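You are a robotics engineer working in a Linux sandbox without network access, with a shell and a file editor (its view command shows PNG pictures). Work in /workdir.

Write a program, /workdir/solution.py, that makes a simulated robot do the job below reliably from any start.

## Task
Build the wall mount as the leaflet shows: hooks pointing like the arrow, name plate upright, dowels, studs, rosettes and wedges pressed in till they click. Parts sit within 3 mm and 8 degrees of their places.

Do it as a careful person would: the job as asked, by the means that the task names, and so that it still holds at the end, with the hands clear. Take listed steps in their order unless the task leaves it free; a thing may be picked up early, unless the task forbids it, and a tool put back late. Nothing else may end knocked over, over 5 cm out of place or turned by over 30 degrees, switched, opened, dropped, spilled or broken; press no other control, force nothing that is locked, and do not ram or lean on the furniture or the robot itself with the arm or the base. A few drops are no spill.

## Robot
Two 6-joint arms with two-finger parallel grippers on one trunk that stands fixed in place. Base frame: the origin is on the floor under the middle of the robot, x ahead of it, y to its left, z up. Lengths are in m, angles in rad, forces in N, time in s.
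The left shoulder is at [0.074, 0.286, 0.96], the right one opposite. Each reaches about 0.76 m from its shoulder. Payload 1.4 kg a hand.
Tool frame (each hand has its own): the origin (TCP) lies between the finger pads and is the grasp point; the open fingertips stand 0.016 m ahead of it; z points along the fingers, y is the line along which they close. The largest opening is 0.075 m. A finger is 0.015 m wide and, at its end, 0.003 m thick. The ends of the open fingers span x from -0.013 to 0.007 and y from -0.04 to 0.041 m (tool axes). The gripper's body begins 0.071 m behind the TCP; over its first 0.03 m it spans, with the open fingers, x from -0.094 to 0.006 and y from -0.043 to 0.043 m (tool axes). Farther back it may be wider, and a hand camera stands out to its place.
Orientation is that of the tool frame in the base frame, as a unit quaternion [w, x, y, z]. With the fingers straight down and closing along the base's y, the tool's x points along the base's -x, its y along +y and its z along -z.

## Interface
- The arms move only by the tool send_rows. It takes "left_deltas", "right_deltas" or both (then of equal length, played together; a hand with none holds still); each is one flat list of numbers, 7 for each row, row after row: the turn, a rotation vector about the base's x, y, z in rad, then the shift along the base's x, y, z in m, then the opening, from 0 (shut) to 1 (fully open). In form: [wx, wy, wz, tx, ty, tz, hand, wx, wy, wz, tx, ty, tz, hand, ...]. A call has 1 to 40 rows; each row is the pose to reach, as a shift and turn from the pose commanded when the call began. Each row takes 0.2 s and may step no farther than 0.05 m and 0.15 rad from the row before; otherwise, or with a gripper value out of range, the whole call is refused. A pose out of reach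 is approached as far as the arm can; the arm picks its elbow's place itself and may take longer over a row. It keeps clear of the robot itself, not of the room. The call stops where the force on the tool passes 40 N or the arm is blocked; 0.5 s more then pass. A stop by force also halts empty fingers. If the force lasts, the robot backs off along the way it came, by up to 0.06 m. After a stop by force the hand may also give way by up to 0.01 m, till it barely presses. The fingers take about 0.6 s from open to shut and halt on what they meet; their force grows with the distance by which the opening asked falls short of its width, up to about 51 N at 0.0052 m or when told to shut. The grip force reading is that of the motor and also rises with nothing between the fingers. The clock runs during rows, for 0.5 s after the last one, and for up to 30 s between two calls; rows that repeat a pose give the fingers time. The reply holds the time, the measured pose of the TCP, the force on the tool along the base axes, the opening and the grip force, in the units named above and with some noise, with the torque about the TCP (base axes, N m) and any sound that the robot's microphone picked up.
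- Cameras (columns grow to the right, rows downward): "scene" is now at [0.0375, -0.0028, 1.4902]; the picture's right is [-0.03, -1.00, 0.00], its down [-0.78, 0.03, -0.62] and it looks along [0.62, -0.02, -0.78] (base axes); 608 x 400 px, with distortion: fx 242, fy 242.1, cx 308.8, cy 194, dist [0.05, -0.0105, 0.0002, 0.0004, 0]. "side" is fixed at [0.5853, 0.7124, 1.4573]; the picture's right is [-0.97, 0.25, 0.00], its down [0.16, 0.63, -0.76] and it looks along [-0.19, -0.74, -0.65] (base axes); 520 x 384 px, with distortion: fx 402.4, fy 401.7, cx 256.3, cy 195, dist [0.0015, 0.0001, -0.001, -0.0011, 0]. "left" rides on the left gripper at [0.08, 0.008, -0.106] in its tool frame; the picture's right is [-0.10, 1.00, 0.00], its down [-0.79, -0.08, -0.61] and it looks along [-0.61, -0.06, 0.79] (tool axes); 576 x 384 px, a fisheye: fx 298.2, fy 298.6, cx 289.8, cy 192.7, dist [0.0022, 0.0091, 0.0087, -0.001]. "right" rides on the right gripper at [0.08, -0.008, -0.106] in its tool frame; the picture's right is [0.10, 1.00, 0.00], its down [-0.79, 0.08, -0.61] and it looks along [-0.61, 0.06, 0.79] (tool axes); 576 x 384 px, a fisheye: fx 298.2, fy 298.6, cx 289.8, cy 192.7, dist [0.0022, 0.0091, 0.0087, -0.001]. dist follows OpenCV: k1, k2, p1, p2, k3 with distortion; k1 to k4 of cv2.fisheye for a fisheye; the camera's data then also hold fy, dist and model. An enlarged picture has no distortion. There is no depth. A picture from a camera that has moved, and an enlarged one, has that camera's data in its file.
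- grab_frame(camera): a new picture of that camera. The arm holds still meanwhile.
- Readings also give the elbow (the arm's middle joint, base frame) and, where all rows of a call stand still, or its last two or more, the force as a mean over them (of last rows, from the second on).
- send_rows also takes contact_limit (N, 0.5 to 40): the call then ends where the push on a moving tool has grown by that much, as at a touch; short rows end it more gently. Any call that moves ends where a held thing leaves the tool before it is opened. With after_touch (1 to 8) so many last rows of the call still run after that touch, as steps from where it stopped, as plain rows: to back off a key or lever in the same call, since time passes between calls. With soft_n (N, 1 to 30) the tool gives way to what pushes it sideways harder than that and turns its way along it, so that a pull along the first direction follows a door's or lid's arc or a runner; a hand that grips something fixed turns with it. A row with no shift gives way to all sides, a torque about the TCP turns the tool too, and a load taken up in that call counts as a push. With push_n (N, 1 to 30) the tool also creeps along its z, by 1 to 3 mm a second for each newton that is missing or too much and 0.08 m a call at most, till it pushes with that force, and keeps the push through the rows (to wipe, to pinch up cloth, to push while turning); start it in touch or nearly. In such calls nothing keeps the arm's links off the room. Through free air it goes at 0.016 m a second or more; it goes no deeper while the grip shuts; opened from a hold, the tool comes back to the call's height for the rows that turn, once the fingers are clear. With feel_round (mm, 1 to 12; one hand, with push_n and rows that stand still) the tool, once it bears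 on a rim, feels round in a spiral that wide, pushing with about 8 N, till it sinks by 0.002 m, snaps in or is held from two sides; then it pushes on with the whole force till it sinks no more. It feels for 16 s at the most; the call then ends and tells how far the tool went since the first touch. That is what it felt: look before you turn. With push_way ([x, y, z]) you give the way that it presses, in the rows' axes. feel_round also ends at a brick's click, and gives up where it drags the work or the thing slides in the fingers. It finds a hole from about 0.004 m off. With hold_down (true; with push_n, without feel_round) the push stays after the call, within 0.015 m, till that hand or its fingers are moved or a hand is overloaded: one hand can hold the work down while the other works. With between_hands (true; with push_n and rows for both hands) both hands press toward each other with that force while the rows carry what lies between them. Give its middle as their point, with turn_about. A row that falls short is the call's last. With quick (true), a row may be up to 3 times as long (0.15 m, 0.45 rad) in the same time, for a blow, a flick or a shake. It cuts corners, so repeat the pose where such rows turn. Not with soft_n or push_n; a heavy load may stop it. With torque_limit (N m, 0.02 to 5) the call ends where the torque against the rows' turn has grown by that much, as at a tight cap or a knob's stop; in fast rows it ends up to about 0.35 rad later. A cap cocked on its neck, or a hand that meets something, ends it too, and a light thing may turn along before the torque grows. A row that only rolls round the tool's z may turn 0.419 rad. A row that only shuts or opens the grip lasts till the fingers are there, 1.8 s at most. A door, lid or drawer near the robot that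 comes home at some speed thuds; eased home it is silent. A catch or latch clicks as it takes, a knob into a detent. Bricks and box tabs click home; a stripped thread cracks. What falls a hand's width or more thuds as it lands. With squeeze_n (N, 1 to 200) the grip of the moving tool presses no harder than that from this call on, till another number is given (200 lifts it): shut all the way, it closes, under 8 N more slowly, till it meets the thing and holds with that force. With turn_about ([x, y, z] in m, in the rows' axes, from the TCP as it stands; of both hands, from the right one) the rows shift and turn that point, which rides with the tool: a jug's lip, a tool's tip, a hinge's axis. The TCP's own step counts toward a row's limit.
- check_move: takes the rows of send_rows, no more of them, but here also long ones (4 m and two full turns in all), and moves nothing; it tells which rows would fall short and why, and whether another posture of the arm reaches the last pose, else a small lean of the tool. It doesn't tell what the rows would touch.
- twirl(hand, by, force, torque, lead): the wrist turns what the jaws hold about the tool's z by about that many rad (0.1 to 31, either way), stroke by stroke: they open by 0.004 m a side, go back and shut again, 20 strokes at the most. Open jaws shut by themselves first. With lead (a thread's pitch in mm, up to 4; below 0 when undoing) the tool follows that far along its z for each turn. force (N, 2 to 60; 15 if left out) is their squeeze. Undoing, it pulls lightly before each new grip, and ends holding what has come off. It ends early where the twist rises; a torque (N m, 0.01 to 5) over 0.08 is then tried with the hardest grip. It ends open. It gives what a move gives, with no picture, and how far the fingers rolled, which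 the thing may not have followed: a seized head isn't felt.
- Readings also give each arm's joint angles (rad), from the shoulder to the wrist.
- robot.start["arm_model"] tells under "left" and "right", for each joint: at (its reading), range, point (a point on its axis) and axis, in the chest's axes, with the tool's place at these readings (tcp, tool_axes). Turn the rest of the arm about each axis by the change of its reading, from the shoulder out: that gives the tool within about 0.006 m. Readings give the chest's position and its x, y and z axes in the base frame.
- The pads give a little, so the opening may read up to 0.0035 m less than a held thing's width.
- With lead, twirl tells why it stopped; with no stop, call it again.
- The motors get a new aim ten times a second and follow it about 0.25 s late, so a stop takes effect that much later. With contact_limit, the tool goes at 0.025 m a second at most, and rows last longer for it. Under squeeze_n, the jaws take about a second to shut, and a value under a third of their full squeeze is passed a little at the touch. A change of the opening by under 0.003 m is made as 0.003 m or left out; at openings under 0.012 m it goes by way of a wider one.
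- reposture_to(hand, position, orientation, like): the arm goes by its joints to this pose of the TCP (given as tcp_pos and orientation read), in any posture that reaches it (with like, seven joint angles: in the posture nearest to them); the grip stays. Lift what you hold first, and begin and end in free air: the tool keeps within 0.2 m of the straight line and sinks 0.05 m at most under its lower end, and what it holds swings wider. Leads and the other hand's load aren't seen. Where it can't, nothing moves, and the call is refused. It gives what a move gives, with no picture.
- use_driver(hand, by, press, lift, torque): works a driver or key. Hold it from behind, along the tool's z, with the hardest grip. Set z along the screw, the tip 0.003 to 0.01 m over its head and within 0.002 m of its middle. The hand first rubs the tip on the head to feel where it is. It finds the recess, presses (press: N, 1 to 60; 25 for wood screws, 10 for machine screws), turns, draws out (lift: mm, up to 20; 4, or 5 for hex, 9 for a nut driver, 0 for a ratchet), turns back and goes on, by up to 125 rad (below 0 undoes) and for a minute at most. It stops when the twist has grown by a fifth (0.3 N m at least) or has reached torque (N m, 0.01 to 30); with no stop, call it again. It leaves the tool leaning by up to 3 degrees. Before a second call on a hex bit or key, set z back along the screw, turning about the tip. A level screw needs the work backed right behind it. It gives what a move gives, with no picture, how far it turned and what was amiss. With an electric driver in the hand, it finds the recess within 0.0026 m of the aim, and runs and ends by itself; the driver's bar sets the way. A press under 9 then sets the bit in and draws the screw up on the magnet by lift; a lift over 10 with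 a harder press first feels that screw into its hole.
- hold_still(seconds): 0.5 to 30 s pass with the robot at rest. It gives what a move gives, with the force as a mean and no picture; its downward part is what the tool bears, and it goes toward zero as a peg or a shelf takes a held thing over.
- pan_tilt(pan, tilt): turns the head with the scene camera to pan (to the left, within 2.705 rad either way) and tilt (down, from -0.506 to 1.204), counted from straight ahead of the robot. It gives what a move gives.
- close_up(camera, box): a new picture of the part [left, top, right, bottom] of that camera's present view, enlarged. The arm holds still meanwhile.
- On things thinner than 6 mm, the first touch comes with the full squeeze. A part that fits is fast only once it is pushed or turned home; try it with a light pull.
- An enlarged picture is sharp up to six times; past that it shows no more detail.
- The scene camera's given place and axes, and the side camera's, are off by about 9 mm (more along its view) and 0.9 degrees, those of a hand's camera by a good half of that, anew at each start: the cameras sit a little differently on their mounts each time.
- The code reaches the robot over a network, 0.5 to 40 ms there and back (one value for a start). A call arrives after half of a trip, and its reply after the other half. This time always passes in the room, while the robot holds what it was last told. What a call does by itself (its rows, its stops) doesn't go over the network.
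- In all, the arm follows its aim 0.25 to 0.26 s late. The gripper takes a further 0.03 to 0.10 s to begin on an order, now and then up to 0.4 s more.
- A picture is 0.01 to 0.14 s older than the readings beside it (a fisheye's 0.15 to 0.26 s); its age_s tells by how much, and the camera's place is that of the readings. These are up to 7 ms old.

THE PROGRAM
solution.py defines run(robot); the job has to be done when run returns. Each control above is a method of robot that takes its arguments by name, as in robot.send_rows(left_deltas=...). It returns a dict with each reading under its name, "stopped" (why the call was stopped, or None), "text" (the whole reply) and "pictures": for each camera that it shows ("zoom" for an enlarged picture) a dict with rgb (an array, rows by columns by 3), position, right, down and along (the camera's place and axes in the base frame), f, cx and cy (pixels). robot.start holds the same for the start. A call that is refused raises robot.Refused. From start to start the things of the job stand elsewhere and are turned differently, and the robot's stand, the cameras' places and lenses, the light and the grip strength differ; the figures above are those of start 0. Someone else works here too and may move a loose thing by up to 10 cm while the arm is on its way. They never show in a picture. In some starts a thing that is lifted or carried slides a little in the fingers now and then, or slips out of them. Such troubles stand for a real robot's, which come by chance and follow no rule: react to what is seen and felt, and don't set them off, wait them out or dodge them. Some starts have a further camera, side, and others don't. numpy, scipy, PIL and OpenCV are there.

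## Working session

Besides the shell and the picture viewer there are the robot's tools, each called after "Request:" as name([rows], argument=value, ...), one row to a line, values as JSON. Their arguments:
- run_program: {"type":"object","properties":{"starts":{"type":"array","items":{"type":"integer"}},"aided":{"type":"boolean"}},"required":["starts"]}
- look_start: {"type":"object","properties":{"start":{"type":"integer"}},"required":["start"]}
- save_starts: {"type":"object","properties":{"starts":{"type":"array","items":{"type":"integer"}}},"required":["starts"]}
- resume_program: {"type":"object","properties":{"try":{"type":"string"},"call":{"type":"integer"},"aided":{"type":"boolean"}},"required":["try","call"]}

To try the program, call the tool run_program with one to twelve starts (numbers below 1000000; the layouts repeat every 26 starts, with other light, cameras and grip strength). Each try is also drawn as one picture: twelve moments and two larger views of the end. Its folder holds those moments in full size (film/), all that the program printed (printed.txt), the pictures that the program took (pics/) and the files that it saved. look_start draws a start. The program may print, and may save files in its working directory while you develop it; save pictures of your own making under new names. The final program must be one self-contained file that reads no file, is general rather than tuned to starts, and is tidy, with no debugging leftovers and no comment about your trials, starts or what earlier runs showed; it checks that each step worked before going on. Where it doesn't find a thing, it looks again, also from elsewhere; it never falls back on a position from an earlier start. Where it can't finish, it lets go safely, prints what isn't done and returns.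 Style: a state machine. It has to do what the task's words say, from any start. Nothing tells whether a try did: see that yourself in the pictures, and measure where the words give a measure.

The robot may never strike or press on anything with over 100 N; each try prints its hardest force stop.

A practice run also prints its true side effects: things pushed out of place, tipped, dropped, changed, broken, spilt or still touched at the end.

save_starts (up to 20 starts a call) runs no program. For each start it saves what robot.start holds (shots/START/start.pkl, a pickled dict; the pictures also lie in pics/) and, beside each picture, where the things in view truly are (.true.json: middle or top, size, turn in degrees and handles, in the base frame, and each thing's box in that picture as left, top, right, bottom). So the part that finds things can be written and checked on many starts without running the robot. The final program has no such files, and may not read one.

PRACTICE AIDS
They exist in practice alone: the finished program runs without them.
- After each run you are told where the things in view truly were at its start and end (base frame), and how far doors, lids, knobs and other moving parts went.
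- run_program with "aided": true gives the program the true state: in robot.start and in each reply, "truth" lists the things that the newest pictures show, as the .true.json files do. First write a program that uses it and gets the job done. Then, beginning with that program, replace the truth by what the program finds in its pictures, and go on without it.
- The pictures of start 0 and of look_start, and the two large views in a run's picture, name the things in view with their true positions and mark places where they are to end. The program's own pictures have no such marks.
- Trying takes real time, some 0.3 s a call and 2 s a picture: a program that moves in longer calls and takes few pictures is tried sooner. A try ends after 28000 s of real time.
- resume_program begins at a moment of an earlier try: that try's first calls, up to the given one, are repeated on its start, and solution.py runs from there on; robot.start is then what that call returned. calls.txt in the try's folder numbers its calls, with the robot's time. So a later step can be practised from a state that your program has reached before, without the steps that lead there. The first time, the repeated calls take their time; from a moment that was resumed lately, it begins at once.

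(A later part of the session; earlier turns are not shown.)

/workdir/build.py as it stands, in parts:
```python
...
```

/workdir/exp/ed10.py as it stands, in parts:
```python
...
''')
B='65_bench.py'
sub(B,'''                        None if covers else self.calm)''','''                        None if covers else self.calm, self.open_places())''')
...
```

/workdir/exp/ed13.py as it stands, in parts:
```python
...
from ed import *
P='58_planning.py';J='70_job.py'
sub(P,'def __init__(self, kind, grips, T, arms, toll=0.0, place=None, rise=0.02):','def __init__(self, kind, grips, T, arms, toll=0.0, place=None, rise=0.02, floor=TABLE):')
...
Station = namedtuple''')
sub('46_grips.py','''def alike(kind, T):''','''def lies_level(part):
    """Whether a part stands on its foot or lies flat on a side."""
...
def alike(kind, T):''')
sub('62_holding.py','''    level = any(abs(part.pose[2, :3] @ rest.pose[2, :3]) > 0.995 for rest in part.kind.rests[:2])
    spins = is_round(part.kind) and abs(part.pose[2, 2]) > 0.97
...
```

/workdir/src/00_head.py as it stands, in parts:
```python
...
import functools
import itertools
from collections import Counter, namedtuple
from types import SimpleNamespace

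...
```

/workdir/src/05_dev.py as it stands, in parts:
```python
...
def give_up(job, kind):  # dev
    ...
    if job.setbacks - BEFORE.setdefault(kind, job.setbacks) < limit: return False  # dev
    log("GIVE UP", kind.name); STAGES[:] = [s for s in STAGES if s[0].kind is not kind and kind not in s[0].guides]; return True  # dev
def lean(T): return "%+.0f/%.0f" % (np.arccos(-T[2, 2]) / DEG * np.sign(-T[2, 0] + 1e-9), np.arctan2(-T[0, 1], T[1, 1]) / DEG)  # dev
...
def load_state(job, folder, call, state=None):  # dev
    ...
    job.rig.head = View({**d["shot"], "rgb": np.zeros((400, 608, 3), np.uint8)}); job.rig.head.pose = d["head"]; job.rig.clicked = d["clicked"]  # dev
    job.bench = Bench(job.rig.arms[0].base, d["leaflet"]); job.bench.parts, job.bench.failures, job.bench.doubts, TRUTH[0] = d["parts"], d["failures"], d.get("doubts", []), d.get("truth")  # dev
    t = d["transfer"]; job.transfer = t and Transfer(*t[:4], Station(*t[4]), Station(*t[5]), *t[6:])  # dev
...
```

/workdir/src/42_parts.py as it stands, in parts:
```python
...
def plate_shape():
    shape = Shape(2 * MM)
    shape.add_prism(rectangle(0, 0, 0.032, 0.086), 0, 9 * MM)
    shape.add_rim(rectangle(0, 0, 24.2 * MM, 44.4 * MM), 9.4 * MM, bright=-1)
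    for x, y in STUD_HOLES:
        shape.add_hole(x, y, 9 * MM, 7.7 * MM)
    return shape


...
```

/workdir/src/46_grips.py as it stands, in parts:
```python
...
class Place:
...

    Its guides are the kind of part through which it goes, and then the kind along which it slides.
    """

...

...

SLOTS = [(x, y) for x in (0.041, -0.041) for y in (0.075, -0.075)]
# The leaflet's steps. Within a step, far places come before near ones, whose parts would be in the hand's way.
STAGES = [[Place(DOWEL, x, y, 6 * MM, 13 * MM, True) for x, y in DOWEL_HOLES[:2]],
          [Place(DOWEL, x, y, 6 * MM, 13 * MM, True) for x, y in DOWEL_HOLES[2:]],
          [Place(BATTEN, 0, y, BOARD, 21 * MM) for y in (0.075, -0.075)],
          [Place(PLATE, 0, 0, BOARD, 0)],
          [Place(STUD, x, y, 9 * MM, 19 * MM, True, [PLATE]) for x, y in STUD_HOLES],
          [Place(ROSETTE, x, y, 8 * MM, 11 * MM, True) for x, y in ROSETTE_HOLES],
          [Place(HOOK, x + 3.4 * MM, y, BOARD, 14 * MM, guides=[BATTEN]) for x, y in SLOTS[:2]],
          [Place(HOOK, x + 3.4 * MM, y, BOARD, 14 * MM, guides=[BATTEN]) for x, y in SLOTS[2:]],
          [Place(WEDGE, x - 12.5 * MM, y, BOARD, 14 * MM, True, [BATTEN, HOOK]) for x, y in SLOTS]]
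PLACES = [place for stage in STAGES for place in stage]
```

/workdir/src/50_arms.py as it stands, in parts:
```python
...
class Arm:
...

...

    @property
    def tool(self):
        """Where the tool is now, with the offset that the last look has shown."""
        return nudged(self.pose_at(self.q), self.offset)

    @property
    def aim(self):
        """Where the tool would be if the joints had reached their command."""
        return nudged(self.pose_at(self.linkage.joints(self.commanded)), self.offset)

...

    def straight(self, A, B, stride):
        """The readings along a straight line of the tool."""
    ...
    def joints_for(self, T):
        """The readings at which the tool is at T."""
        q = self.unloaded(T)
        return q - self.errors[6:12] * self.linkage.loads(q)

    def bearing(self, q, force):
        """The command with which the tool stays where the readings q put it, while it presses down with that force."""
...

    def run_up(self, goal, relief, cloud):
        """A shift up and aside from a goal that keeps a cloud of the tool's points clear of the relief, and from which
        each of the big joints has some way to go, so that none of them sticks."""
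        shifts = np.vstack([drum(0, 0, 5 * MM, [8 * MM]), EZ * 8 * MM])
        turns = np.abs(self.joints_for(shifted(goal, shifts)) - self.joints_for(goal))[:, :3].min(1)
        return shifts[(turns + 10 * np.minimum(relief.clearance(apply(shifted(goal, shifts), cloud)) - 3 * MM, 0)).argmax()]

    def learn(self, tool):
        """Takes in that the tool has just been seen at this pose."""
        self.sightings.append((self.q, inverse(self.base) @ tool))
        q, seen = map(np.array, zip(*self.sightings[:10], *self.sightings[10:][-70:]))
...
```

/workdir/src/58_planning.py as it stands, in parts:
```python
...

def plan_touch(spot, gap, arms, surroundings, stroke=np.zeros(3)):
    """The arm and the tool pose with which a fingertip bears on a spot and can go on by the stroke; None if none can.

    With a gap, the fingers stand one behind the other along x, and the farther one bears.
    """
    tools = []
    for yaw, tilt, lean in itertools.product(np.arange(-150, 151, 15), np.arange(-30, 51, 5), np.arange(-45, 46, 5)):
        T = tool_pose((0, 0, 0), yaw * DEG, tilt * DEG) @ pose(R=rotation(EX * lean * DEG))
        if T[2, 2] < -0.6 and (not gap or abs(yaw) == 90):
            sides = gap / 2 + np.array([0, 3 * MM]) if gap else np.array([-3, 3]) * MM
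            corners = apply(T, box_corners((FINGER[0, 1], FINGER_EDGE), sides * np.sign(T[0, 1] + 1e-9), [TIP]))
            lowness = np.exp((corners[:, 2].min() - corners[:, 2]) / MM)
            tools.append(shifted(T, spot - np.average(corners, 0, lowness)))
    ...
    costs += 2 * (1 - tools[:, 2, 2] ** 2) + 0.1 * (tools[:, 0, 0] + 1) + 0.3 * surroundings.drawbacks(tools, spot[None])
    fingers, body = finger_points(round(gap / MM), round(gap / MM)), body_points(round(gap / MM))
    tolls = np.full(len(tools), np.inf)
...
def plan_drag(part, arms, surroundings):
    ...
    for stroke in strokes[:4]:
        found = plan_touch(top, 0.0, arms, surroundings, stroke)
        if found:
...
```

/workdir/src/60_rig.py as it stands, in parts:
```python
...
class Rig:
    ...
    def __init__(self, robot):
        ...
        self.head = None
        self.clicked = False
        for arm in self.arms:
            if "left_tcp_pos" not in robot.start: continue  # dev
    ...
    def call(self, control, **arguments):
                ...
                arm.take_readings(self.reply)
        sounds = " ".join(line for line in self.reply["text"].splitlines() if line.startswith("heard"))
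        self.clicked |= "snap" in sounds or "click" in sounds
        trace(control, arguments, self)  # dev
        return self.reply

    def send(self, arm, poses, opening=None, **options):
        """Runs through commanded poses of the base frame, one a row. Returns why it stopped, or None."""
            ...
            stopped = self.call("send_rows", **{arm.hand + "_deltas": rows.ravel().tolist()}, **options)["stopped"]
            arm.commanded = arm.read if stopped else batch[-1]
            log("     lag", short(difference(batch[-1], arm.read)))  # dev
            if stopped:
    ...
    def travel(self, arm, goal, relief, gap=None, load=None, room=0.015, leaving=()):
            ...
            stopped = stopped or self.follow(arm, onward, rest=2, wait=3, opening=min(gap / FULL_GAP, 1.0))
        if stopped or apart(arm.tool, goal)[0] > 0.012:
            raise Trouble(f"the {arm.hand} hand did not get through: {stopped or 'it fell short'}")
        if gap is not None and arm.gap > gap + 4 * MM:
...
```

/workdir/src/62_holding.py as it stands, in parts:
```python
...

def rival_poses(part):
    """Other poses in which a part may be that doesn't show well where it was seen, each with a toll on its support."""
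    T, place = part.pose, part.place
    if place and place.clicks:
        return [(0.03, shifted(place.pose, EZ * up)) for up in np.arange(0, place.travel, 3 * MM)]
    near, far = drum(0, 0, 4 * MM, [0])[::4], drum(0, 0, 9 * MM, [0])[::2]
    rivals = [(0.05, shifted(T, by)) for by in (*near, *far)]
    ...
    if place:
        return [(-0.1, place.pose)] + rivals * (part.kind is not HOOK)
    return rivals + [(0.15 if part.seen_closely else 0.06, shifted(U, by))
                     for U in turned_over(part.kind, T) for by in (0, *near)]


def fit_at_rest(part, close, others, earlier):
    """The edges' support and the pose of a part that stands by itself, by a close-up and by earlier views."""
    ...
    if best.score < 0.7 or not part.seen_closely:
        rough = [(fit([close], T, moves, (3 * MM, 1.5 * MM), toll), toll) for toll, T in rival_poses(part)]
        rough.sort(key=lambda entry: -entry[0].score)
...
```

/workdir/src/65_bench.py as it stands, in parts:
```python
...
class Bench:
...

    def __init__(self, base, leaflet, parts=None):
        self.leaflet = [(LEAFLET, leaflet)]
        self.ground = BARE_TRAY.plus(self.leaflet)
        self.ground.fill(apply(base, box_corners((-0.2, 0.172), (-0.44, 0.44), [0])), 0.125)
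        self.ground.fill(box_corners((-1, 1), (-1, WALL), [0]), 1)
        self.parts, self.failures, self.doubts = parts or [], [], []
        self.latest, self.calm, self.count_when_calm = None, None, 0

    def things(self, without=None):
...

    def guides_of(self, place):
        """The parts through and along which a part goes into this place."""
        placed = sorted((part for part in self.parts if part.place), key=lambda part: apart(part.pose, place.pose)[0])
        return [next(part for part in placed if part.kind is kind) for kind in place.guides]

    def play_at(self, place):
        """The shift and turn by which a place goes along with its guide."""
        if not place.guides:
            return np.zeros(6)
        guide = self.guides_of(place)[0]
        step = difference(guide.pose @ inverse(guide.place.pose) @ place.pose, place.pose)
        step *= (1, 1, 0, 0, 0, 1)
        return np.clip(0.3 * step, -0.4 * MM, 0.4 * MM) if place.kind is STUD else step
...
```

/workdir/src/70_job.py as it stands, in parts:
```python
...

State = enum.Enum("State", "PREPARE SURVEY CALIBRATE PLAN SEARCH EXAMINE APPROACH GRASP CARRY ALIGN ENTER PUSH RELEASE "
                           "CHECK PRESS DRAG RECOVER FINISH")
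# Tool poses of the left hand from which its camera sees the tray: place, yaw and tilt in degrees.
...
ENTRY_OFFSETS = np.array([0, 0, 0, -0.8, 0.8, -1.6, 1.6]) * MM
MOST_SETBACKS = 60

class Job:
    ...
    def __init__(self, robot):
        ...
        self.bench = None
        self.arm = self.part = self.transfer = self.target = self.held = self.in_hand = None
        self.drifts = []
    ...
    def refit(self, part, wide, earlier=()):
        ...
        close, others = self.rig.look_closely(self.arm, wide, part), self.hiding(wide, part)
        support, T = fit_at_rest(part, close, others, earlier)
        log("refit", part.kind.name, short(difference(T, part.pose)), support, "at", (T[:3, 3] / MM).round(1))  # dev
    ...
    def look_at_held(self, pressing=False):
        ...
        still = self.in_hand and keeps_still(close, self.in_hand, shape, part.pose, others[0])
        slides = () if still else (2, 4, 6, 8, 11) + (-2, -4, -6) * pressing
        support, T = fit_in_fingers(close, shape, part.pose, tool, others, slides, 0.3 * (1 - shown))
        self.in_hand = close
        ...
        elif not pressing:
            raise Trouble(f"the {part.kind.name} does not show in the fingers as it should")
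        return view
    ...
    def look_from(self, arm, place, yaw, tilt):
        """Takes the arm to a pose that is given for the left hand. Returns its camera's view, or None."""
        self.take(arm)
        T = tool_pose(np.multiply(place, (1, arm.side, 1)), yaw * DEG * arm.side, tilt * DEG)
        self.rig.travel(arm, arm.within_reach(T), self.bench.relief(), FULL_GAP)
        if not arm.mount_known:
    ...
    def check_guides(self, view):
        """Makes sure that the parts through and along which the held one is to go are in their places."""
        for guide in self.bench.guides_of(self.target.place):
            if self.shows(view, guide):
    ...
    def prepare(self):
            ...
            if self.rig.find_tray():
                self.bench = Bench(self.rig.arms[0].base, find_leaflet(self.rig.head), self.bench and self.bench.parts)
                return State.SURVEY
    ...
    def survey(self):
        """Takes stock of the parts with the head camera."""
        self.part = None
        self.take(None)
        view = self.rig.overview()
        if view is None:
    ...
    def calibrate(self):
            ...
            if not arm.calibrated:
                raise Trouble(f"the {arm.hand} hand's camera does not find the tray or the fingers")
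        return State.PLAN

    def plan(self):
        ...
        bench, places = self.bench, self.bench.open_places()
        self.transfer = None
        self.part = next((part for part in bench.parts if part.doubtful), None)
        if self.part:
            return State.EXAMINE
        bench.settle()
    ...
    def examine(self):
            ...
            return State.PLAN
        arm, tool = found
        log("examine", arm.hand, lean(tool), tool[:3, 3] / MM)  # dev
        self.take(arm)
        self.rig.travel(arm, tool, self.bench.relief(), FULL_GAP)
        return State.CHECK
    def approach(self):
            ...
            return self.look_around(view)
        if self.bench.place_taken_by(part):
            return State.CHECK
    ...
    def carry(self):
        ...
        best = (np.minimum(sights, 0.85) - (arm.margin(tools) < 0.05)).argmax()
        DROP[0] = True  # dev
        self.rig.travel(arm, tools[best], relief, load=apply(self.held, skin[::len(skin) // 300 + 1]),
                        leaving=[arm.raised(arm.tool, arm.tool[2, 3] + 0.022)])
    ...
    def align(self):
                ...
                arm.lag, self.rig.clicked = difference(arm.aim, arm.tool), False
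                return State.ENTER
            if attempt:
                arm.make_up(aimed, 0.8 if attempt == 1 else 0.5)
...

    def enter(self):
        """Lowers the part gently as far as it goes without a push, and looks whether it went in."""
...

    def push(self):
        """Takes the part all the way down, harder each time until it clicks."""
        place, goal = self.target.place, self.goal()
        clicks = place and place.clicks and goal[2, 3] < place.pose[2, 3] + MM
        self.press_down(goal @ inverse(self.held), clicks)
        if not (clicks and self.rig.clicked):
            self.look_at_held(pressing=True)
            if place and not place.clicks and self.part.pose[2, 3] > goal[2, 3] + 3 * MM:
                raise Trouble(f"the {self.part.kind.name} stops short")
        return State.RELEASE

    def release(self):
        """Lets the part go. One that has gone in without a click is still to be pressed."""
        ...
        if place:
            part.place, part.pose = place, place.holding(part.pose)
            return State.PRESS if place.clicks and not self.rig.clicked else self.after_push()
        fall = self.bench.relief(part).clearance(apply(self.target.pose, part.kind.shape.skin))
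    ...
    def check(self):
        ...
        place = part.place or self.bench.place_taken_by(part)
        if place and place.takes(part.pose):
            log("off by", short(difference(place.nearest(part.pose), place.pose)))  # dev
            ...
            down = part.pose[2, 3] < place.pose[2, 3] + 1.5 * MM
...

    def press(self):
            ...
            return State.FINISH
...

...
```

View /workdir/v/a.png

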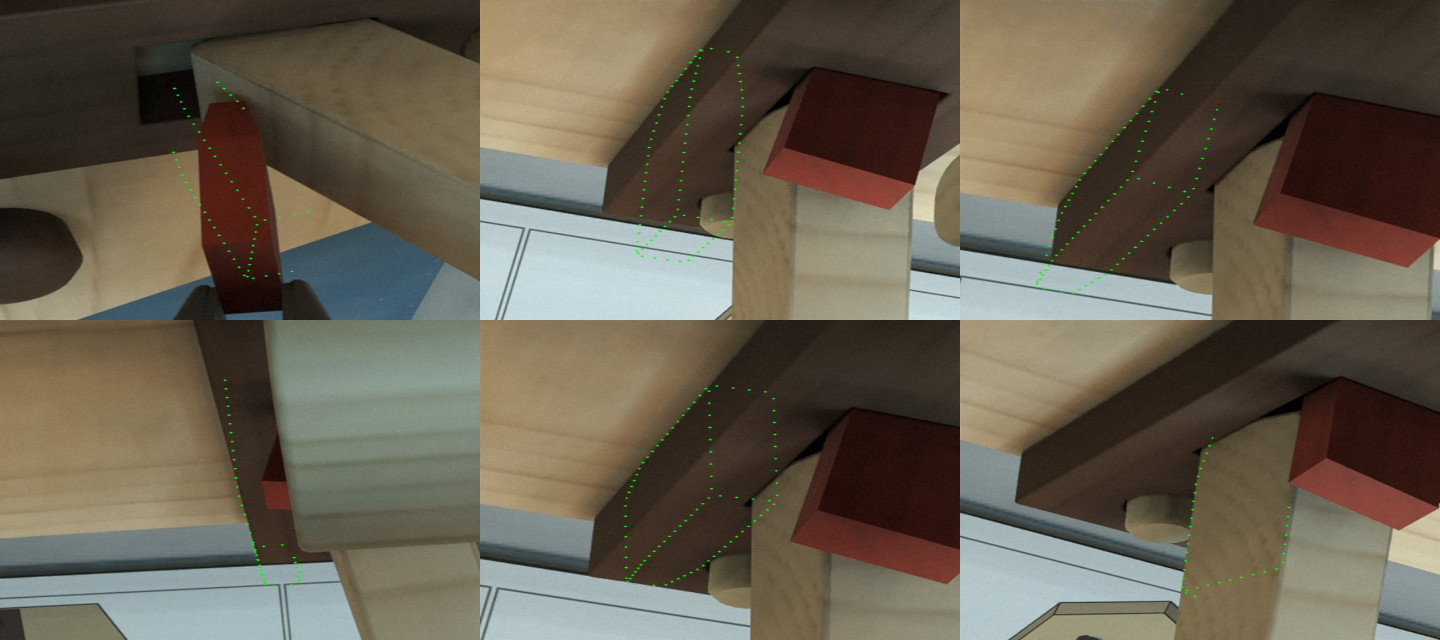

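```bash
cd /workdir; cat > exp/ed20.py <<'E'
import sys; sys.path.insert(0,'/workdir')
from ed import *
# 1 platform
sub('65_bench.py','''    def __init__(self, base, leaflet, parts=None):
        self.leaflet = [(LEAFLET, leaflet)]
        self.ground = BARE_TRAY.plus(self.leaflet)
        self.ground.fill(apply(base, box_corners((-0.2, 0.172), (-0.44, 0.44), [0])), 0.125)
        self.ground.fill(box_corners((-1, 1), (-1, WALL), [0]), 1)
        self.parts, self.failures, self.doubts = parts or [], [], []
        self.latest, self.calm, self.count_when_calm = None, None, 0
''','''    def __init__(self, arms, leaflet, parts=None):
        self.leaflet = [(LEAFLET, leaflet)]
        self.ground = self.fixed_things(arms)
        self.parts, self.failures, self.doubts = parts or [], [], []
        self.latest, self.calm, self.count_when_calm = None, None, 0

    def fixed_things(self, arms):
        """The relief of the tray, the leaflet, the wall and the robot's platform."""
        ground = BARE_TRAY.plus(self.leaflet)
        tops = [apply(arms[0].base, box_corners((-0.2, 0.172), (-0.44, 0.44), [0.876])), *(arm.platform for arm in arms)]
        for top in sorted(tops, key=lambda top: top[0, 2]):
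            ground.fill(top, top[0, 2])
        ground.fill(box_corners((-1, 1), (-1, WALL), [0]), 1)
        return ground
''')
sub('50_arms.py','''    def straight(self, A, B, stride):''','''    @property
    def platform(self):
        """The top corners of this arm's side of the robot's platform, shifted by the error of the readings there,
        for it is by its readings that the robot keeps the hand away from it."""
        q = self.linkage.joints(tool_pose((0.33, 0.25 * self.side, 0.8), 0, 0.6))
        error = (self.pose_at(q) - self.base @ self.linkage.chain(q)[2])[:3] @ CAMERA
        return apply(self.base, box_corners((-0.2, 0.169), (-0.08 * self.side, 0.44 * self.side), [0.865])) + error

    def straight(self, A, B, stride):''')
sub('70_job.py','Bench(self.rig.arms[0].base, find_leaflet','Bench(self.rig.arms, find_leaflet')
sub('05_dev.py','Bench(job.rig.arms[0].base, d["leaflet"])','Bench(job.rig.arms, d["leaflet"])')
sub('70_job.py','''does not find the tray or the fingers")
        return State.PLAN''','''does not find the tray or the fingers")
        self.bench.ground = self.bench.fixed_things(self.rig.arms)
        return State.PLAN''')
sub('60_rig.py','''            arm.commanded = arm.read if stopped else batch[-1]
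''','''            if not stopped and apart(batch[-1], arm.read)[0] > 0.012:
                stopped = "it fell short"
            arm.commanded = arm.read if stopped else batch[-1]
''')
sub('60_rig.py','''        if stopped or apart(arm.tool, goal)[0] > 0.012:
            raise Trouble(f"the {arm.hand} hand did not get through: {stopped or 'it fell short'}")''','''        if stopped or apart(arm.tool, goal)[0] > 0.015:
            raise Trouble(f"the {arm.hand} hand did not get through: {stopped or 'the goal is out of its reach'}")''')
# 4 reach
sub('50_arms.py','''        q = self.unloaded(T)
        return np.minimum(np.minimum(q - LOWEST''','''        q = self.unloaded(T)
        # An error in the wrist's zero that shortens the reach leaves the elbow straighter than it reads.
        q[..., 2] = 0.24 + np.sqrt(np.maximum((q[..., 2] - 0.24) ** 2 - 3 * max(self.errors[3], 0), 0))
        return np.minimum(np.minimum(q - LOWEST''')
fn('50_arms.py','run_up','''
    def run_up(self, goal, relief, cloud):
        """A shift up and aside from a goal that keeps a cloud of the tool's points clear of the relief and the tool in
        reach, and from which each of the big joints has some way to go, so that none of them sticks."""
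        shifts = np.vstack([drum(0, 0, 5 * MM, [8 * MM]), EZ * 8 * MM])
        starts = shifted(goal, shifts)
        turns = np.abs(self.joints_for(starts) - self.joints_for(goal))[:, :3].min(1)
        room, margin = relief.clearance(apply(starts, cloud)), self.margin(starts)
        return shifts[(turns + 10 * np.minimum(room - 3 * MM, 0) + 0.2 * np.minimum(margin - 0.12, 0)).argmax()]
''')
# 6 plate
sub('42_parts.py','''    shape.add_prism(rectangle(0, 0, 0.032, 0.086), 0, 9 * MM)
    shape.add_rim(rectangle(0, 0, 24.2 * MM, 44.4 * MM), 9.4 * MM, bright=-1)
    for x, y in STUD_HOLES:
        shape.add_hole(x, y, 9 * MM, 7.7 * MM)''','''    shape.add_prism(rectangle(0, 0, 31.9 * MM, 85.9 * MM), 0, 9 * MM)
    shape.add_rim(rectangle(0, 0, 24 * MM, 44.2 * MM), 9.4 * MM, bright=-1)
    for side in (-1, 1):
        shape.add_hole(0, side * 31.1 * MM, 9 * MM, 7.85 * MM)''')
E
python3 exp/ed20.py; grep -n "Bench(" exp/*.py lib.py | cut -c1-160; sed -n 1,60p exp/stretch.py
```

```text
exp/ed20.py:35:sub('70_job.py','Bench(self.rig.arms[0].base, find_leaflet','Bench(self.rig.arms, find_leaflet')
exp/ed20.py:36:sub('05_dev.py','Bench(job.rig.arms[0].base, d["leaflet"])','Bench(job.rig.arms, d["leaflet"])')
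exp/sol_016.py:96:    job.bench = Bench(job.rig.arms[0].base, d["leaflet"]); job.bench.parts, job.bench.failures, job.bench.doubts, TRUTH[0] = d["parts"], d["fa
exp/sol_016.py:2505:                self.bench = Bench(self.rig.arms[0].base, find_leaflet(self.rig.head), self.bench and self.bench.parts)
exp/sol_018.py:98:    job.bench = Bench(job.rig.arms[0].base, d["leaflet"]); job.bench.parts, job.bench.failures, job.bench.doubts, TRUTH[0] = d["parts"], d["fa
exp/sol_018.py:2600:                self.bench = Bench(self.rig.arms[0].base, find_leaflet(self.rig.head), self.bench and self.bench.parts)
exp/sol_019.py:98:    job.bench = Bench(job.rig.arms[0].base, d["leaflet"]); job.bench.parts, job.bench.failures, job.bench.doubts, TRUTH[0] = d["parts"], d["fa
exp/sol_019.py:2626:                self.bench = Bench(self.rig.arms[0].base, find_leaflet(self.rig.head), self.bench and self.bench.parts)
from lib import *
import glob,sys,pickle
def states(folder):
    job=Job(SimpleNamespace(start={}))
    made={}
    class Loader(pickle.Unpickler):
        def persistent_load(self,p):
            if p[0]=='part':
                part=made.setdefault(p[1],Part(KINDS[p[2]],p[3])); part.pose=p[3]; part.place=None if p[4] is None else PLACES[p[4]]; part.home=p[5]; return part
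            return {'kind':KINDS,'place':PLACES,'arm':job.rig.arms}[p[0]][p[1]]
    with open(folder+'/states.pkl','rb') as f:
        while True:
            made.clear()
            try: d=Loader(f).load()
            except EOFError: return
            for a,k in zip(job.rig.arms,d['arms']): a.__dict__.update(k)
            yield d
if __name__=='__main__':
  rows=[]
  for folder in sorted(glob.glob('/workdir/runs/01[89]_start*')):
    for d in states(folder):
        if d['state']=='GRASP':
            tr=d['transfer']; arm=tr[0]
            for nm,st in (('src',tr[4]),('tgt',tr[5])):
                q=arm.unloaded(st[1]); m=np.minimum(q-LOWEST,HIGHEST-q)
                rows.append((q[2],m.min(),m.argmin(),folder[-11:],tr[1].kind.name,nm,arm.hand,lean(st[1]),(st[0][:3,3]*1000).round(),st[3] is not None))
  rows.sort(key=lambda r:r[0])
  print(len(rows))
  for r in rows[:45]: print('%.2f %.2f'%r[:2],*r[2:])
  print('---')
  for r in sorted([r for r in rows if r[2]!=2],key=lambda r:r[1])[:15]: print('%.2f %.2f'%r[:2],*r[2:])
```

```bash
cd /workdir; cat > exp/ed21.py <<'E'
import sys; sys.path.insert(0,'/workdir')
from ed import *
# 2 wide search in the fingers
fn('62_holding.py','fit_in_fingers','''
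def fit_in_fingers(view, shape, T, tool, others, still, pressing, margin):
    """The edges' support and the pose of a held part that was last at T. If it seems to have slid along the pads or
    turned between them, that has to fit better by the margin and by a toll; one that keeps still has not slid."""
    x, y, z = tool[:3, :3].T
    across, none = unit(np.cross(y, apply(T, shape.middle) - view.eye)), np.zeros(3)
    moves = np.array([(*across * 1.2 * MM, *none), (*np.cross(y, across) * 0.35 * MM, *none), (*y * 0.7 * MM, *none),
                      (*none, *y * 0.8 * DEG), (*none, *x * 2 * DEG), (*none, *z * 1 * DEG)])

    def telling(line):
        """How much each point tells of a move between the pads."""
        return 1 - 0.6 * (line.out @ y) ** 2

    def fit(start, freedom, reaches):
        U, _ = fit_pose([view], shape, start, freedom, others, reaches, 0.05 * MM + shape.rounding * 0.3)
        line = outline(view, shape, U, others)
        if len(line.points) < 8:
            return Guess(0.0, start)
        match = EdgeMatch(view, line, max(2.0, 0.8 * MM * view.scale_at(U[:3, 3])))
        weights = match.nearest(np.zeros(len(line.points)), 0.4)[1]
        return Guess(0.3 + telling(line) @ (weights - 0.3) / max(telling(line).sum(), total), U)

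    def likeliest(changes, freedom, reaches):
        """The tolls and the guesses that come of the best few of these tolls, shifts and turns."""
        rough = [(toll, fit(nudged(T, np.r_[shift, y * angle * DEG], apply(tool, EZ * 0.01)), freedom, reaches))
                 for toll, shift, angle in changes]
        rough.sort(key=lambda entry: entry[0] - entry[1].score)
        return [(toll, fit(guess.pose, freedom, FINE[2:])) for toll, guess in rough[:4]]

    total = telling(outline(view, shape, T, others)).sum()
    near = fit(T, moves, FINE)
    if near.score > (0.42 if still else 0.7):
        return near
    slides = (0,) if still else (0, 2, 4, 6, 8, 11) + (-2, -4, -6) * pressing
    down = unit(y * y[2] - EZ) * MM
    found = [(0, near)] + likeliest([(margin + 0.012 * abs(slide) + (0.15 if angle else 0.03), down * slide, angle)
                                     for slide in slides for angle in (0, 4, -4, 9, -9, 15, -15)
                                     if slide * angle == 0 or near.score < 0.4], moves, FINE[:2])
    if not pressing and max(guess.score for _, guess in found) < 0.45:
        found += likeliest([(margin + 0.15, way * 4 * MM, angle) for way in (none, x, -x, z, -z) for angle in range(-40, 41, 8)],
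                           likely_moves(2 * MM, 2 * MM, 0.05, 0.05), (4 * MM, *FINE[:2]))
    log("  slid?", slides[1:2], short(difference(near.pose, T)), near.score, *[(short(difference(g.pose, T)), round(float(g.score - t), 2)) for t, g in found[1::4]])  # dev
    return max(found, key=lambda entry: entry[1].score - entry[0])[1]
''')
sub('70_job.py','''        slides = () if still else (2, 4, 6, 8, 11) + (-2, -4, -6) * pressing
        support, T = fit_in_fingers(close, shape, part.pose, tool, others, slides, 0.3 * (1 - shown))''','''        support, T = fit_in_fingers(close, shape, part.pose, tool, others, still, pressing, 0.3 * (1 - shown))''')
# 3 wedge press
sub('58_planning.py','''def plan_touch(spot, gap, arms, surroundings, stroke=np.zeros(3)):
    """The arm and the tool pose with which a fingertip bears on a spot and can go on by the stroke; None if none can.

    With a gap, the fingers stand one behind the other along x, and the farther one bears.
    """''','''def plan_touch(spot, arms, surroundings, stroke=np.zeros(3), yaws=range(-150, 151, 15)):
    """The arm and the tool pose with which the shut fingers bear on a spot and can go on by the stroke; None if none can."""''')
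sub('58_planning.py','''    for yaw, tilt, lean in itertools.product(np.arange(-150, 151, 15), np.arange(-30, 51, 5), np.arange(-45, 46, 5)):''','''    for yaw, tilt, lean in itertools.product(yaws, range(-30, 51, 5), range(-45, 46, 5)):''')
sub('58_planning.py','''        if T[2, 2] < -0.6 and (not gap or abs(yaw) == 90):
            sides = gap / 2 + np.array([0, 3 * MM]) if gap else np.array([-3, 3]) * MM
            corners = apply(T, box_corners((FINGER[0, 1], FINGER_EDGE), sides * np.sign(T[0, 1] + 1e-9), [TIP]))
''','''        if T[2, 2] < -0.6:
            corners = apply(T, box_corners((FINGER[0, 1], FINGER_EDGE), (-3 * MM, 3 * MM), [TIP]))
''')
sub('58_planning.py','finger_points(round(gap / MM), round(gap / MM)), body_points(round(gap / MM))','finger_points(0, 0), body_points(0)')
sub('58_planning.py','plan_touch(top, 0.0, arms, surroundings, stroke)','plan_touch(top, arms, surroundings, stroke)')
fn('70_job.py','press','''
    def press(self):
        """Presses a part home with the shut fingers; a wedge with their flat side toward its hook."""
        part, place = self.part, self.part.place
        self.tries["press", place] += 1
        proud, found = max(part.pose[2, 3] - place.pose[2, 3], 0), None
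        top = apply(part.pose, EZ * part.kind.shape.corners[:, 2].max()) - EZ * proud
        if self.tries["press", place] <= len(WEDGE_OFFSETS):
            arms, surroundings = self.rig.arms, self.bench.surroundings(part)
            found = (plan_touch(top - EX * WEDGE_OFFSETS[self.tries["press", place] - 1], arms, surroundings, yaws=(-90, 90))
                     if part.kind is WEDGE else plan_touch(top, arms, surroundings))
        if found is None:
            self.note(f"The {part.kind.name} cannot be pressed home.")
            return State.FINISH
        arm, down = found
        log("press", arm.hand, lean(down), down[:3, 3] / MM)  # dev
        self.hover(arm, down, proud + 3 * MM)
        self.press_down(down, True)
        self.rig.glide(arm, shifted(down, EZ * (proud + 0.03)))
        return self.after_push()
''')
fn('70_job.py','hover','''
    def hover(self, arm, down, height):
        """Brings the shut fingers to that height over a pose in which they touch a part, steering by the camera."""
        self.take(arm)
        self.intended, goal = down, shifted(down, EZ * height)
        self.rig.travel(arm, arm.raised(goal, goal[2, 3] + 0.025), self.bench.relief(), 0.0)
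        self.rig.clicked = False
        self.look()
        back = arm.run_up(goal, self.bench.relief().grown(2), hand_points(0.0))
        for share in (0.8, 0.5, 0.5, 0.5):
            if self.rig.creep(arm, goal, back, contact_limit=15):
                raise Trouble(f"the fingers met something above the {self.part.kind.name}")
            self.look()
            arm.make_up(goal, share)
            log("miss", short(difference(arm.tool, goal)))  # dev
            if np.linalg.norm((arm.tool - goal)[:2, 3]) < 0.9 * MM:
                break
''')
sub('70_job.py','self.hover(arm, 0.0, shifted(down, EZ * 3 * MM))','self.hover(arm, down, 3 * MM)')
sub('70_job.py','''MOST_SETBACKS = 60''','''# How far behind its middle, away from the hook, a wedge is pressed at each try.
WEDGE_OFFSETS = np.array([3.2, 2.2, 4.2, 1.5, 3.2, 2.2]) * MM
MOST_SETBACKS = 60''')
# intended poses
sub('70_job.py','self.arm = self.part = self.transfer = self.target = self.held = self.in_hand = None','self.arm = self.part = self.transfer = self.target = self.held = self.in_hand = self.intended = None')
sub('70_job.py','''        arm, tool = found
        log("examine", arm.hand, lean(tool), tool[:3, 3] / MM)  # dev
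        self.take(arm)
        self.rig.travel(arm, tool, self.bench.relief(), FULL_GAP)''','''        arm, self.intended = found
        log("examine", arm.hand, lean(self.intended), self.intended[:3, 3] / MM)  # dev
        self.take(arm)
        self.rig.travel(arm, self.intended, self.bench.relief(), FULL_GAP)''')
sub('70_job.py','''        self.take(arm)
        behind = ''','''        self.take(arm)
        self.intended = source.tool
        behind = ''')
sub('70_job.py','''        DROP[0] = True  # dev
''','''        self.intended = self.target.tool
        DROP[0] = True  # dev
''')
sub('70_job.py','''        if arm and part:
            self.bench.failures.append(arm.tool)
''','''        if self.intended is not None:
            self.bench.failures.append(self.intended)
            self.intended = None
''')
sub('70_job.py','''        self.part = None
        self.take(None)
        view = self.rig.overview()''','''        self.part = self.intended = None
        self.take(None)
        view = self.rig.overview()''')
# 5 guides as places, pinned parts, drawing the plate
sub('46_grips.py','''    Its guides are the kind of part through which it goes, and then the kind along which it slides.''','''    Its guides are the place of the part through which it goes, and then that of the part along which it slides.''')
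fn('46_grips.py','takes','''
    def takes(self, T, slack):
        """Whether a part at T is in this place, though maybe not yet all the way down; slack scales what is allowed."""
        step = difference(self.nearest(T), self.pose)
        spots = np.c_[STUD_HOLES, (0, 0)] if self.kind is PLATE else np.zeros((1, 3))
        aside = np.linalg.norm((apply(self.nearest(T), spots) - apply(self.pose, spots))[:, :2], axis=1).max()
        return (aside < (2 if self.kind is PLATE else 3) * MM * slack and -3 * MM < step[2] < max(self.travel - 2 * MM, 2 * MM * slack)
                and np.linalg.norm(step[3:]) < (7 if step[2] < 2 * MM else 14) * DEG * slack)
''')
t=open('/workdir/src/46_grips.py').read()
t=t[:t.index('SLOTS = [')]+'''SLOTS = [(x, y) for x in (0.041, -0.041) for y in (0.075, -0.075)]
DOWEL_PLACES = [Place(DOWEL, x, y, 6 * MM, 13 * MM, True) for x, y in DOWEL_HOLES]
BATTEN_PLACES = {y: Place(BATTEN, 0, y, BOARD, 21 * MM) for y in (0.075, -0.075)}
PLATE_PLACE = Place(PLATE, 0, 0, BOARD, 0)
HOOK_PLACES = [Place(HOOK, x + 3.4 * MM, y, BOARD, 14 * MM, guides=[BATTEN_PLACES[y]]) for x, y in SLOTS]
# The leaflet's steps. Within a step, far places come before near ones, whose parts would be in the hand's way.
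STAGES = [DOWEL_PLACES[:2], DOWEL_PLACES[2:], list(BATTEN_PLACES.values()), [PLATE_PLACE],
          [Place(STUD, x, y, 9 * MM, 19 * MM, True, [PLATE_PLACE]) for x, y in STUD_HOLES],
          [Place(ROSETTE, x, y, 8 * MM, 11 * MM, True) for x, y in ROSETTE_HOLES], HOOK_PLACES[:2], HOOK_PLACES[2:],
          [Place(WEDGE, x - 12.5 * MM, y, BOARD, 14 * MM, True, [BATTEN_PLACES[y], hook])
           for (x, y), hook in zip(SLOTS, HOOK_PLACES)]]
PLACES = [place for stage in STAGES for place in stage]
'''
open('/workdir/src/46_grips.py','w').write(t)
sub('05_dev.py','kind not in s[0].guides','kind not in [g.kind for g in s[0].guides]')
fn('65_bench.py','guides_of','''
    def guides_of(self, place):
        """The parts through and along which a part goes into this place."""
        return [part for guide in place.guides for part in self.parts if part.place is guide]
''')
fn('65_bench.py','play_at','''
    def play_at(self, place):
        """The shift and turn by which a place goes along with its guide."""
        for guide in self.guides_of(place) if place else ():
            return difference(guide.pose @ inverse(guide.place.pose) @ place.pose, place.pose) * (1, 1, 0, 0, 0, 1)
        return np.zeros(6)
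''')
fn('65_bench.py','place_taken_by','''
    def stands_in(self, part, place):
        """Whether a part is in a place. Once later parts pin it there, it is not to be taken out for being askew."""
        pinned = any(other.place and place in other.place.guides for other in self.parts)
        return place.kind is part.kind and place.takes(part.pose, 3 if pinned else 1)

    def place_taken_by(self, part):
        """The empty place in which a loose part stands already, or None."""
        return next((place for place in self.open_places() if self.stands_in(part, place)), None)
''')
sub('70_job.py','if place and place.takes(part.pose):','if place and self.bench.stands_in(part, place):')
fn('70_job.py','goal','''
    def plate_is_off(self):
        """Whether the held part is a stud for which the plate's hole lies too far beside the board's."""
        place = self.target.place
        return (self.part.kind is STUD and np.linalg.norm(self.bench.play_at(place)[:2]) > 1.3 * MM
                and self.tries["draw", place] < 5)

    def goal(self):
        """The pose in which the held part is to be let go; a stud has to pass both the plate and the board."""
        play = self.bench.play_at(self.target.place)
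        if self.part.kind is STUD and not self.plate_is_off():
            play = np.clip(0.3 * play, -0.4 * MM, 0.4 * MM)
        return nudged(self.target.pose, play)
''')
sub('70_job.py','''                return State.ENTER
''','''                return State.DRAW if self.plate_is_off() else State.ENTER
''')
sub('70_job.py','''    def enter(self):''','''    def draw(self):
        """Dips a stud into the plate's hole, and draws that over the hole in the board."""
        arm, place = self.arm, self.target.place
        self.tries["draw", place] += 1
        off = self.bench.play_at(place)[:3]
        dipped = shifted(arm.aim, EZ * (BOARD + 3 * MM - self.part.pose[2, 3]))
        drawn = shifted(dipped, -off - unit(off) * 0.4 * MM * self.tries["draw", place])
        log("draw", off / MM)  # dev
        self.rig.glide(arm, dipped, drawn, stride=1 * MM, contact_limit=12)
        self.rig.glide(arm, shifted(arm.aim, EZ * 0.02), stride=3 * MM)
        return State.ALIGN

    def enter(self):''')
sub('70_job.py','''CARRY ALIGN ENTER PUSH RELEASE "
                           "CHECK''','''CARRY ALIGN DRAW ENTER PUSH "
                           "RELEASE CHECK''')
# 7
fn('70_job.py','push','''
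    def push(self):
        """Takes the part all the way down, harder each time until it clicks."""
        part, place, goal = self.part, self.target.place, self.goal()
        clicks, before = place and place.clicks and goal[2, 3] < place.pose[2, 3] + MM, part.pose[2, 3]
        self.press_down(goal @ inverse(self.held), clicks)
        if not (clicks and self.rig.clicked):
            self.look_at_held(pressing=True)
            if place and not place.clicks and min(before, part.pose[2, 3]) > goal[2, 3] + 3 * MM:
                raise Trouble(f"the {part.kind.name} stops short")
        return State.RELEASE
''')
# pops
sub('60_rig.py','''        sounds = " ".join(line for line in self.reply["text"].splitlines() if line.startswith("heard"))
        self.clicked |= "snap" in sounds or "click" in sounds
''','''        sounds = " ".join(line for line in self.reply["text"].splitlines() if line.startswith("heard"))
        for sound in re.findall("snap|click|pop", sounds):
            self.clicked = sound != "pop"
            if not self.clicked:
                self.pops.append(min((arm.tool[:3, 3] for arm in self.arms), key=lambda spot: spot[2]))
''')
sub('60_rig.py','''        self.clicked = False
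        for arm''','''        self.clicked, self.pops = False, []
        for arm''')
sub('00_head.py','import itertools\n','import itertools\nimport re\n')
sub('70_job.py','''        self.transfer = None
        self.part = next(''','''        self.transfer = None
        while self.rig.pops:
            bench.loosen_near(self.rig.pops.pop())
        self.part = next(''')
sub('65_bench.py','''    def guides_of(self, place):''','''    def loosen_near(self, spot):
        """Takes note that the push fit nearest to this spot has been heard to come out."""
        fits = [part for part in self.parts if part.place and part.place.clicks]
        for part in sorted(fits, key=lambda part: np.linalg.norm(part.middle - spot))[:1]:
            part.home, part.doubtful = False, True

    def guides_of(self, place):''')
# rivals in open places
sub('62_holding.py','''def rival_poses(part):
    """Other poses in which a part may be that doesn't show well where it was seen, each with a toll on its support."""
    T, place = part.pose, part.place
    if place and place.clicks:
        return [(0.03, shifted(place.pose, EZ * up)) for up in np.arange(0, place.travel, 3 * MM)]
''','''def rival_poses(part, open_places):
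    """Other poses in which a part may be that doesn't show well where it was seen, each with a toll on its support."""
    def part_way_in(place):
        return [(0.03, shifted(place.pose, EZ * up)) for up in np.arange(0, place.travel + MM, 3 * MM)]

    T, place = part.pose, part.place
    if place and place.clicks:
        return part_way_in(place)
''')
sub('62_holding.py','''        return [(-0.1, place.pose)] + rivals * (part.kind is not HOOK)
''','''        return [(-0.1, place.pose)] + rivals * (part.kind is not HOOK)
    rivals += [rival for place in open_places if place.kind is part.kind and apart(place.pose, T)[0] < 0.04
               for rival in part_way_in(place)]
''')
sub('62_holding.py','def fit_at_rest(part, close, others, earlier):','def fit_at_rest(part, close, others, earlier, open_places=()):')
sub('62_holding.py','for toll, T in rival_poses(part)]','for toll, T in rival_poses(part, open_places)]')
sub('70_job.py','fit_at_rest(part, close, others, earlier)','fit_at_rest(part, close, others, earlier, self.bench.open_places())')
E
python3 exp/ed21.py && python3 build.py; cat exp/smoke.py; cat exp/heldbench.py | head -40
```

```text
# replays the first calls of an earlier run, to catch plain mistakes
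from lib import *
import lib,os
RUN=sys.argv[1];files=list(picfiles(RUN).values());S=pickle.load(open(glob.glob('/workdir/shots/*/start.pkl')[0],'rb'))
class R:
    Refused=type('Refused',(Exception,),{});start=S;n=0
    def __init__(s): s.T={h:pose(S[h+'_tcp_pos'],Rotation.from_quat(np.roll(S[h+'_orientation'],-1)).as_matrix()) for h in HANDS};s.g={h:.075 for h in HANDS}
    def reply(s):
        d=dict(text='',stopped=None,clock=0)
        for h in HANDS: d.update({h+'_tcp_pos':s.T[h][:3,3],h+'_orientation':np.roll(Rotation.from_matrix(s.T[h][:3,:3]).as_quat(),1),h+'_finger_gap':s.g[h],h+'_wrist_force':[0,0,0],h+'_grip_force':0})
        return d
    def send_rows(s,**k):
        for h in HANDS:
            if h+'_deltas' in k: r=k[h+'_deltas'][-7:];s.T[h]=nudged(s.T[h],np.r_[r[3:6],r[:3]]);s.g[h]=max(r[6]*.075,.0105)
        return s.reply()
    def pan_tilt(s,**k): return s.reply()
    def pic(s,name):
        p=loadpic(files[s.n]);s.n+=1
        if s.n>int(sys.argv[2]): raise SystemExit
        return dict(text='',pictures={name:p})
    def grab_frame(s,camera): return s.pic(camera)
    def close_up(s,camera,box): return s.pic('zoom')
run(R())
from lib import *
import re,builtins
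log=lambda *a:None
import lib; lib.log=log
def seqs(run):
    info={};c=0;s=None
    for l in open(f'runs/{run}/log.txt'):
        if l.startswith('  #'): c=int(l.split()[0][1:])
        if l.startswith('=='): s=l.split()[1]
        if l.startswith('held ['):
            v=[float(x) for x in re.sub(r'[\[\]|]',' ',l).split()[1:9]]
            info[c]=(s,np.r_[np.array(v[:3])*MM,np.array(v[3:6])*DEG],v[6],v[7])
    out=[]
    for d in fits(run,'held'):
        d.state,d.step,d.support,d.shown=info[d.call]
        if d.state=='GRASP': out.append([])
        if out: out[-1].append(d)
    return out
kinds=sys.argv[1].split(',');skip=len(sys.argv)>2
E=[];Z=[];t0=time.process_time();n=0
for run in sorted(r.split('/')[-1] for r in glob.glob('runs/016_*')):
    for S in seqs(run):
        if S[0].name not in kinds: continue
        held=None;line=''
        for d in S:
            opened(d);d.view.faint=0.07 if d.shape.size<=0.1 else .15
            d.hid[0]=(gripper_shape(d.others[0][0]+0.8),d.tool)
            if held is None: held=first=nudged(inverse(d.tool)@d.T,-d.step)
            if d.state=='GRASP': before=d.view; continue
            still=keeps_still(d.view,before,d.shape,d.tool@held,d.hid[0]);before=d.view
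            s,T=fit_in_fingers(d.view,d.shape,d.tool@held,d.tool,d.hid,() if still else (2,4,6,8,11)+((-2,-4,-6) if d.state in('ENTER','PUSH') else ()),0.3*(1-d.shown));n+=1
            new=inverse(d.tool)@T;st=difference(new,held)
            if s>.35: held=new
            big=np.linalg.norm(st[:3])>1.2*MM or np.linalg.norm(st[3:])>2.5*DEG
            line+=' %s%.2f'%(d.state[0].lower() if still else d.state[0],s)+('(%.1f,%.1f,%.0f°)'%(st[0]/MM,st[2]/MM,st[4]/DEG) if big else '')
            if d.state=='ENTER':
                P=min((p for p in PLACES if p.kind.name==d.name),key=lambda p:apart(p.pose,T)[0]);e=(T-P.pose)[:2,3]/MM;eo=(d.T-P.pose)[:2,3]/MM
                if d.T[2,3]<P.last_rim-2*MM and np.abs(eo).max()<20: line+='<%.1f,%.1f/%.1f,%.1f>'%(*e,*eo);E.append((d.name,*e,*eo))
        last=S[-1];st=difference(held,first)
        old=difference(inverse(last.tool)@last.T,first)
```

```bash
cd /workdir; python3 - <<'E'
import sys; sys.path.insert(0,'/workdir')
from ed import *
sub('70_job.py','self.tries["press", place] >= 2)','self.tries["press", place] >= 4)')
sub('70_job.py','''            part.place, part.pose = place, place.holding(part.pose)
            return State.PRESS if''','''            part.place, part.pose, self.tries["press", place] = place, place.holding(part.pose), 0
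            return State.PRESS if''')
E
python3 build.py; cat > exp/wpress.py <<'E'
from lib import *
import lib
from stretch import states
import glob
for folder in sorted(glob.glob('/workdir/runs/01[89]_start*')):
    seen=set()
    calls=[(d['call']) for d in states(folder) if d['state']=='PRESS' and d['part'].kind is WEDGE and not (d['part'].place in seen or seen.add(d['part'].place))]
    line=folder[-11:]
    for c in calls:
        job=Job(SimpleNamespace(start={})); load_state(job,folder,c,'PRESS')
        part=job.part; top=apply(part.place.pose,EZ*0.036)
        t0=time.time()
        f=plan_touch(top-EX*WEDGE_OFFSETS[0],job.rig.arms,job.bench.surroundings(part),yaws=(-90,90))
        if f is None: line+=' NONE'; continue
        arm,T=f
        P=apply(T,finger_points(0,0)); P=P[P[:,2]<0.085]
        line+=' | %s %s cl%.1f m%.2f'%(arm.hand[0],lean(T),(top[0]+0.004-P[:,0].max())*1000,arm.margin(T))
    print(line)
E
./py exp/wpress.py
```

```text
018_start52 | l +22/-86 cl2.2 m0.36 | r +11/89 cl2.8 m0.43
018_start54 | r +22/86 cl2.2 m0.37 | l +11/-89 cl2.8 m0.36
018_start58 | r +10/90 cl2.8 m0.54 | l +10/-90 cl2.8 m0.81
018_start60 | l +15/90 cl2.4 m0.39
018_start61 | r +33/82 cl2.3 m0.40
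018_start66 | r +11/89 cl2.8 m0.36 | l +10/-90 cl2.8 m0.68
018_start97 | r +16/89 cl2.4 m0.38 | l +10/90 cl2.8 m0.20
019_start53 | l +10/-90 cl2.8 m0.52
019_start55 | r +14/88 cl2.9 m0.41 | r +10/90 cl2.8 m0.68
019_start56 | r +22/86 cl2.2 m0.38 | l +11/-89 cl2.8 m0.37
019_start57 | l +15/90 cl2.4 m0.30 | l +33/-82 cl2.3 m0.38
019_start59 | l +22/-86 cl2.2 m0.33 | r +11/89 cl2.8 m0.36
019_start62 | r +22/86 cl2.2 m0.40 | l +11/-89 cl2.8 m0.37
```

```bash
cd /workdir; ./py exp/smoke.py 012_start19 29 2>&1 | tail -5 | cut -c1-200; cat > exp/t_turned.py <<'E'
from lib import *
import lib,re
for run in ('019_start53','019_start55'):
    bad=[];c=0
    for l in open(f'runs/{run}/log.txt'):
        if l.startswith('  #'): c=int(l.split()[0][1:])
        if 'does not show in the fingers' in l: bad.append(c)
    info={}
    for l in open(f'runs/{run}/log.txt'):
        if l.startswith('  #'): c=int(l.split()[0][1:])
        if l.startswith('held ['):
            v=[float(x) for x in re.sub(r'[\[\]|]',' ',l).split()[1:9]]; info[c]=(np.r_[np.array(v[:3])*MM,np.array(v[3:6])*DEG],v[7])
    for d in fits(run,'held'):
        if d.call in bad:
            opened(d); d.view.faint=.07; d.hid[0]=(gripper_shape(d.others[0][0]+0.8),d.tool)
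            held=nudged(inverse(d.tool)@d.T,-info[d.call][0]); t0=time.time()
            s,T=fit_in_fingers(d.view,d.shape,d.tool@held,d.tool,d.hid,False,False,0.3*(1-info[d.call][1]))
            print(run,d.call,'%.2f'%s,short(difference(inverse(d.tool)@T,held)),'%.1f s'%(time.time()-t0))
E
./py exp/t_turned.py | grep -v slid
```

```text
confirm hook [-121.0915  418.5231   35.0368] None False
    dowel [-1.0, -1.0]
== SURVEY dowel 22 s, cpu 23, 427 MB
  #53 t0 right 22  at [-334.3 -421.5  290.2] F [0, 0, 0] gap 26.0/0 
     lag [0.0 0.0 0.0 | 0.0 0.0 0.0]
019_start53 555 0.80 [-26.0 0.6 33.1 | 0.1 -33.4 0.8] 1.6 s
019_start53 562 0.58 [-21.6 0.5 23.7 | -0.2 -26.4 0.0] 1.3 s
019_start53 566 0.78 [-21.7 0.4 24.8 | 0.4 -24.4 0.4] 1.3 s
019_start55 545 0.76 [4.5 1.1 -1.7 | -0.3 3.1 0.9] 0.7 s
019_start55 549 0.90 [3.6 1.0 0.3 | 0.1 -0.6 1.4] 1.6 s
019_start55 553 0.90 [3.6 1.1 0.3 | 0.0 -0.5 1.2] 1.2 s
```

```bash
cd /workdir; cp solution.py exp/sol_020.py
ls inject.txt resume.txt 2>&1
```

```text
ls: cannot access 'inject.txt': No such file or directory
ls: cannot access 'resume.txt': No such file or directory
```

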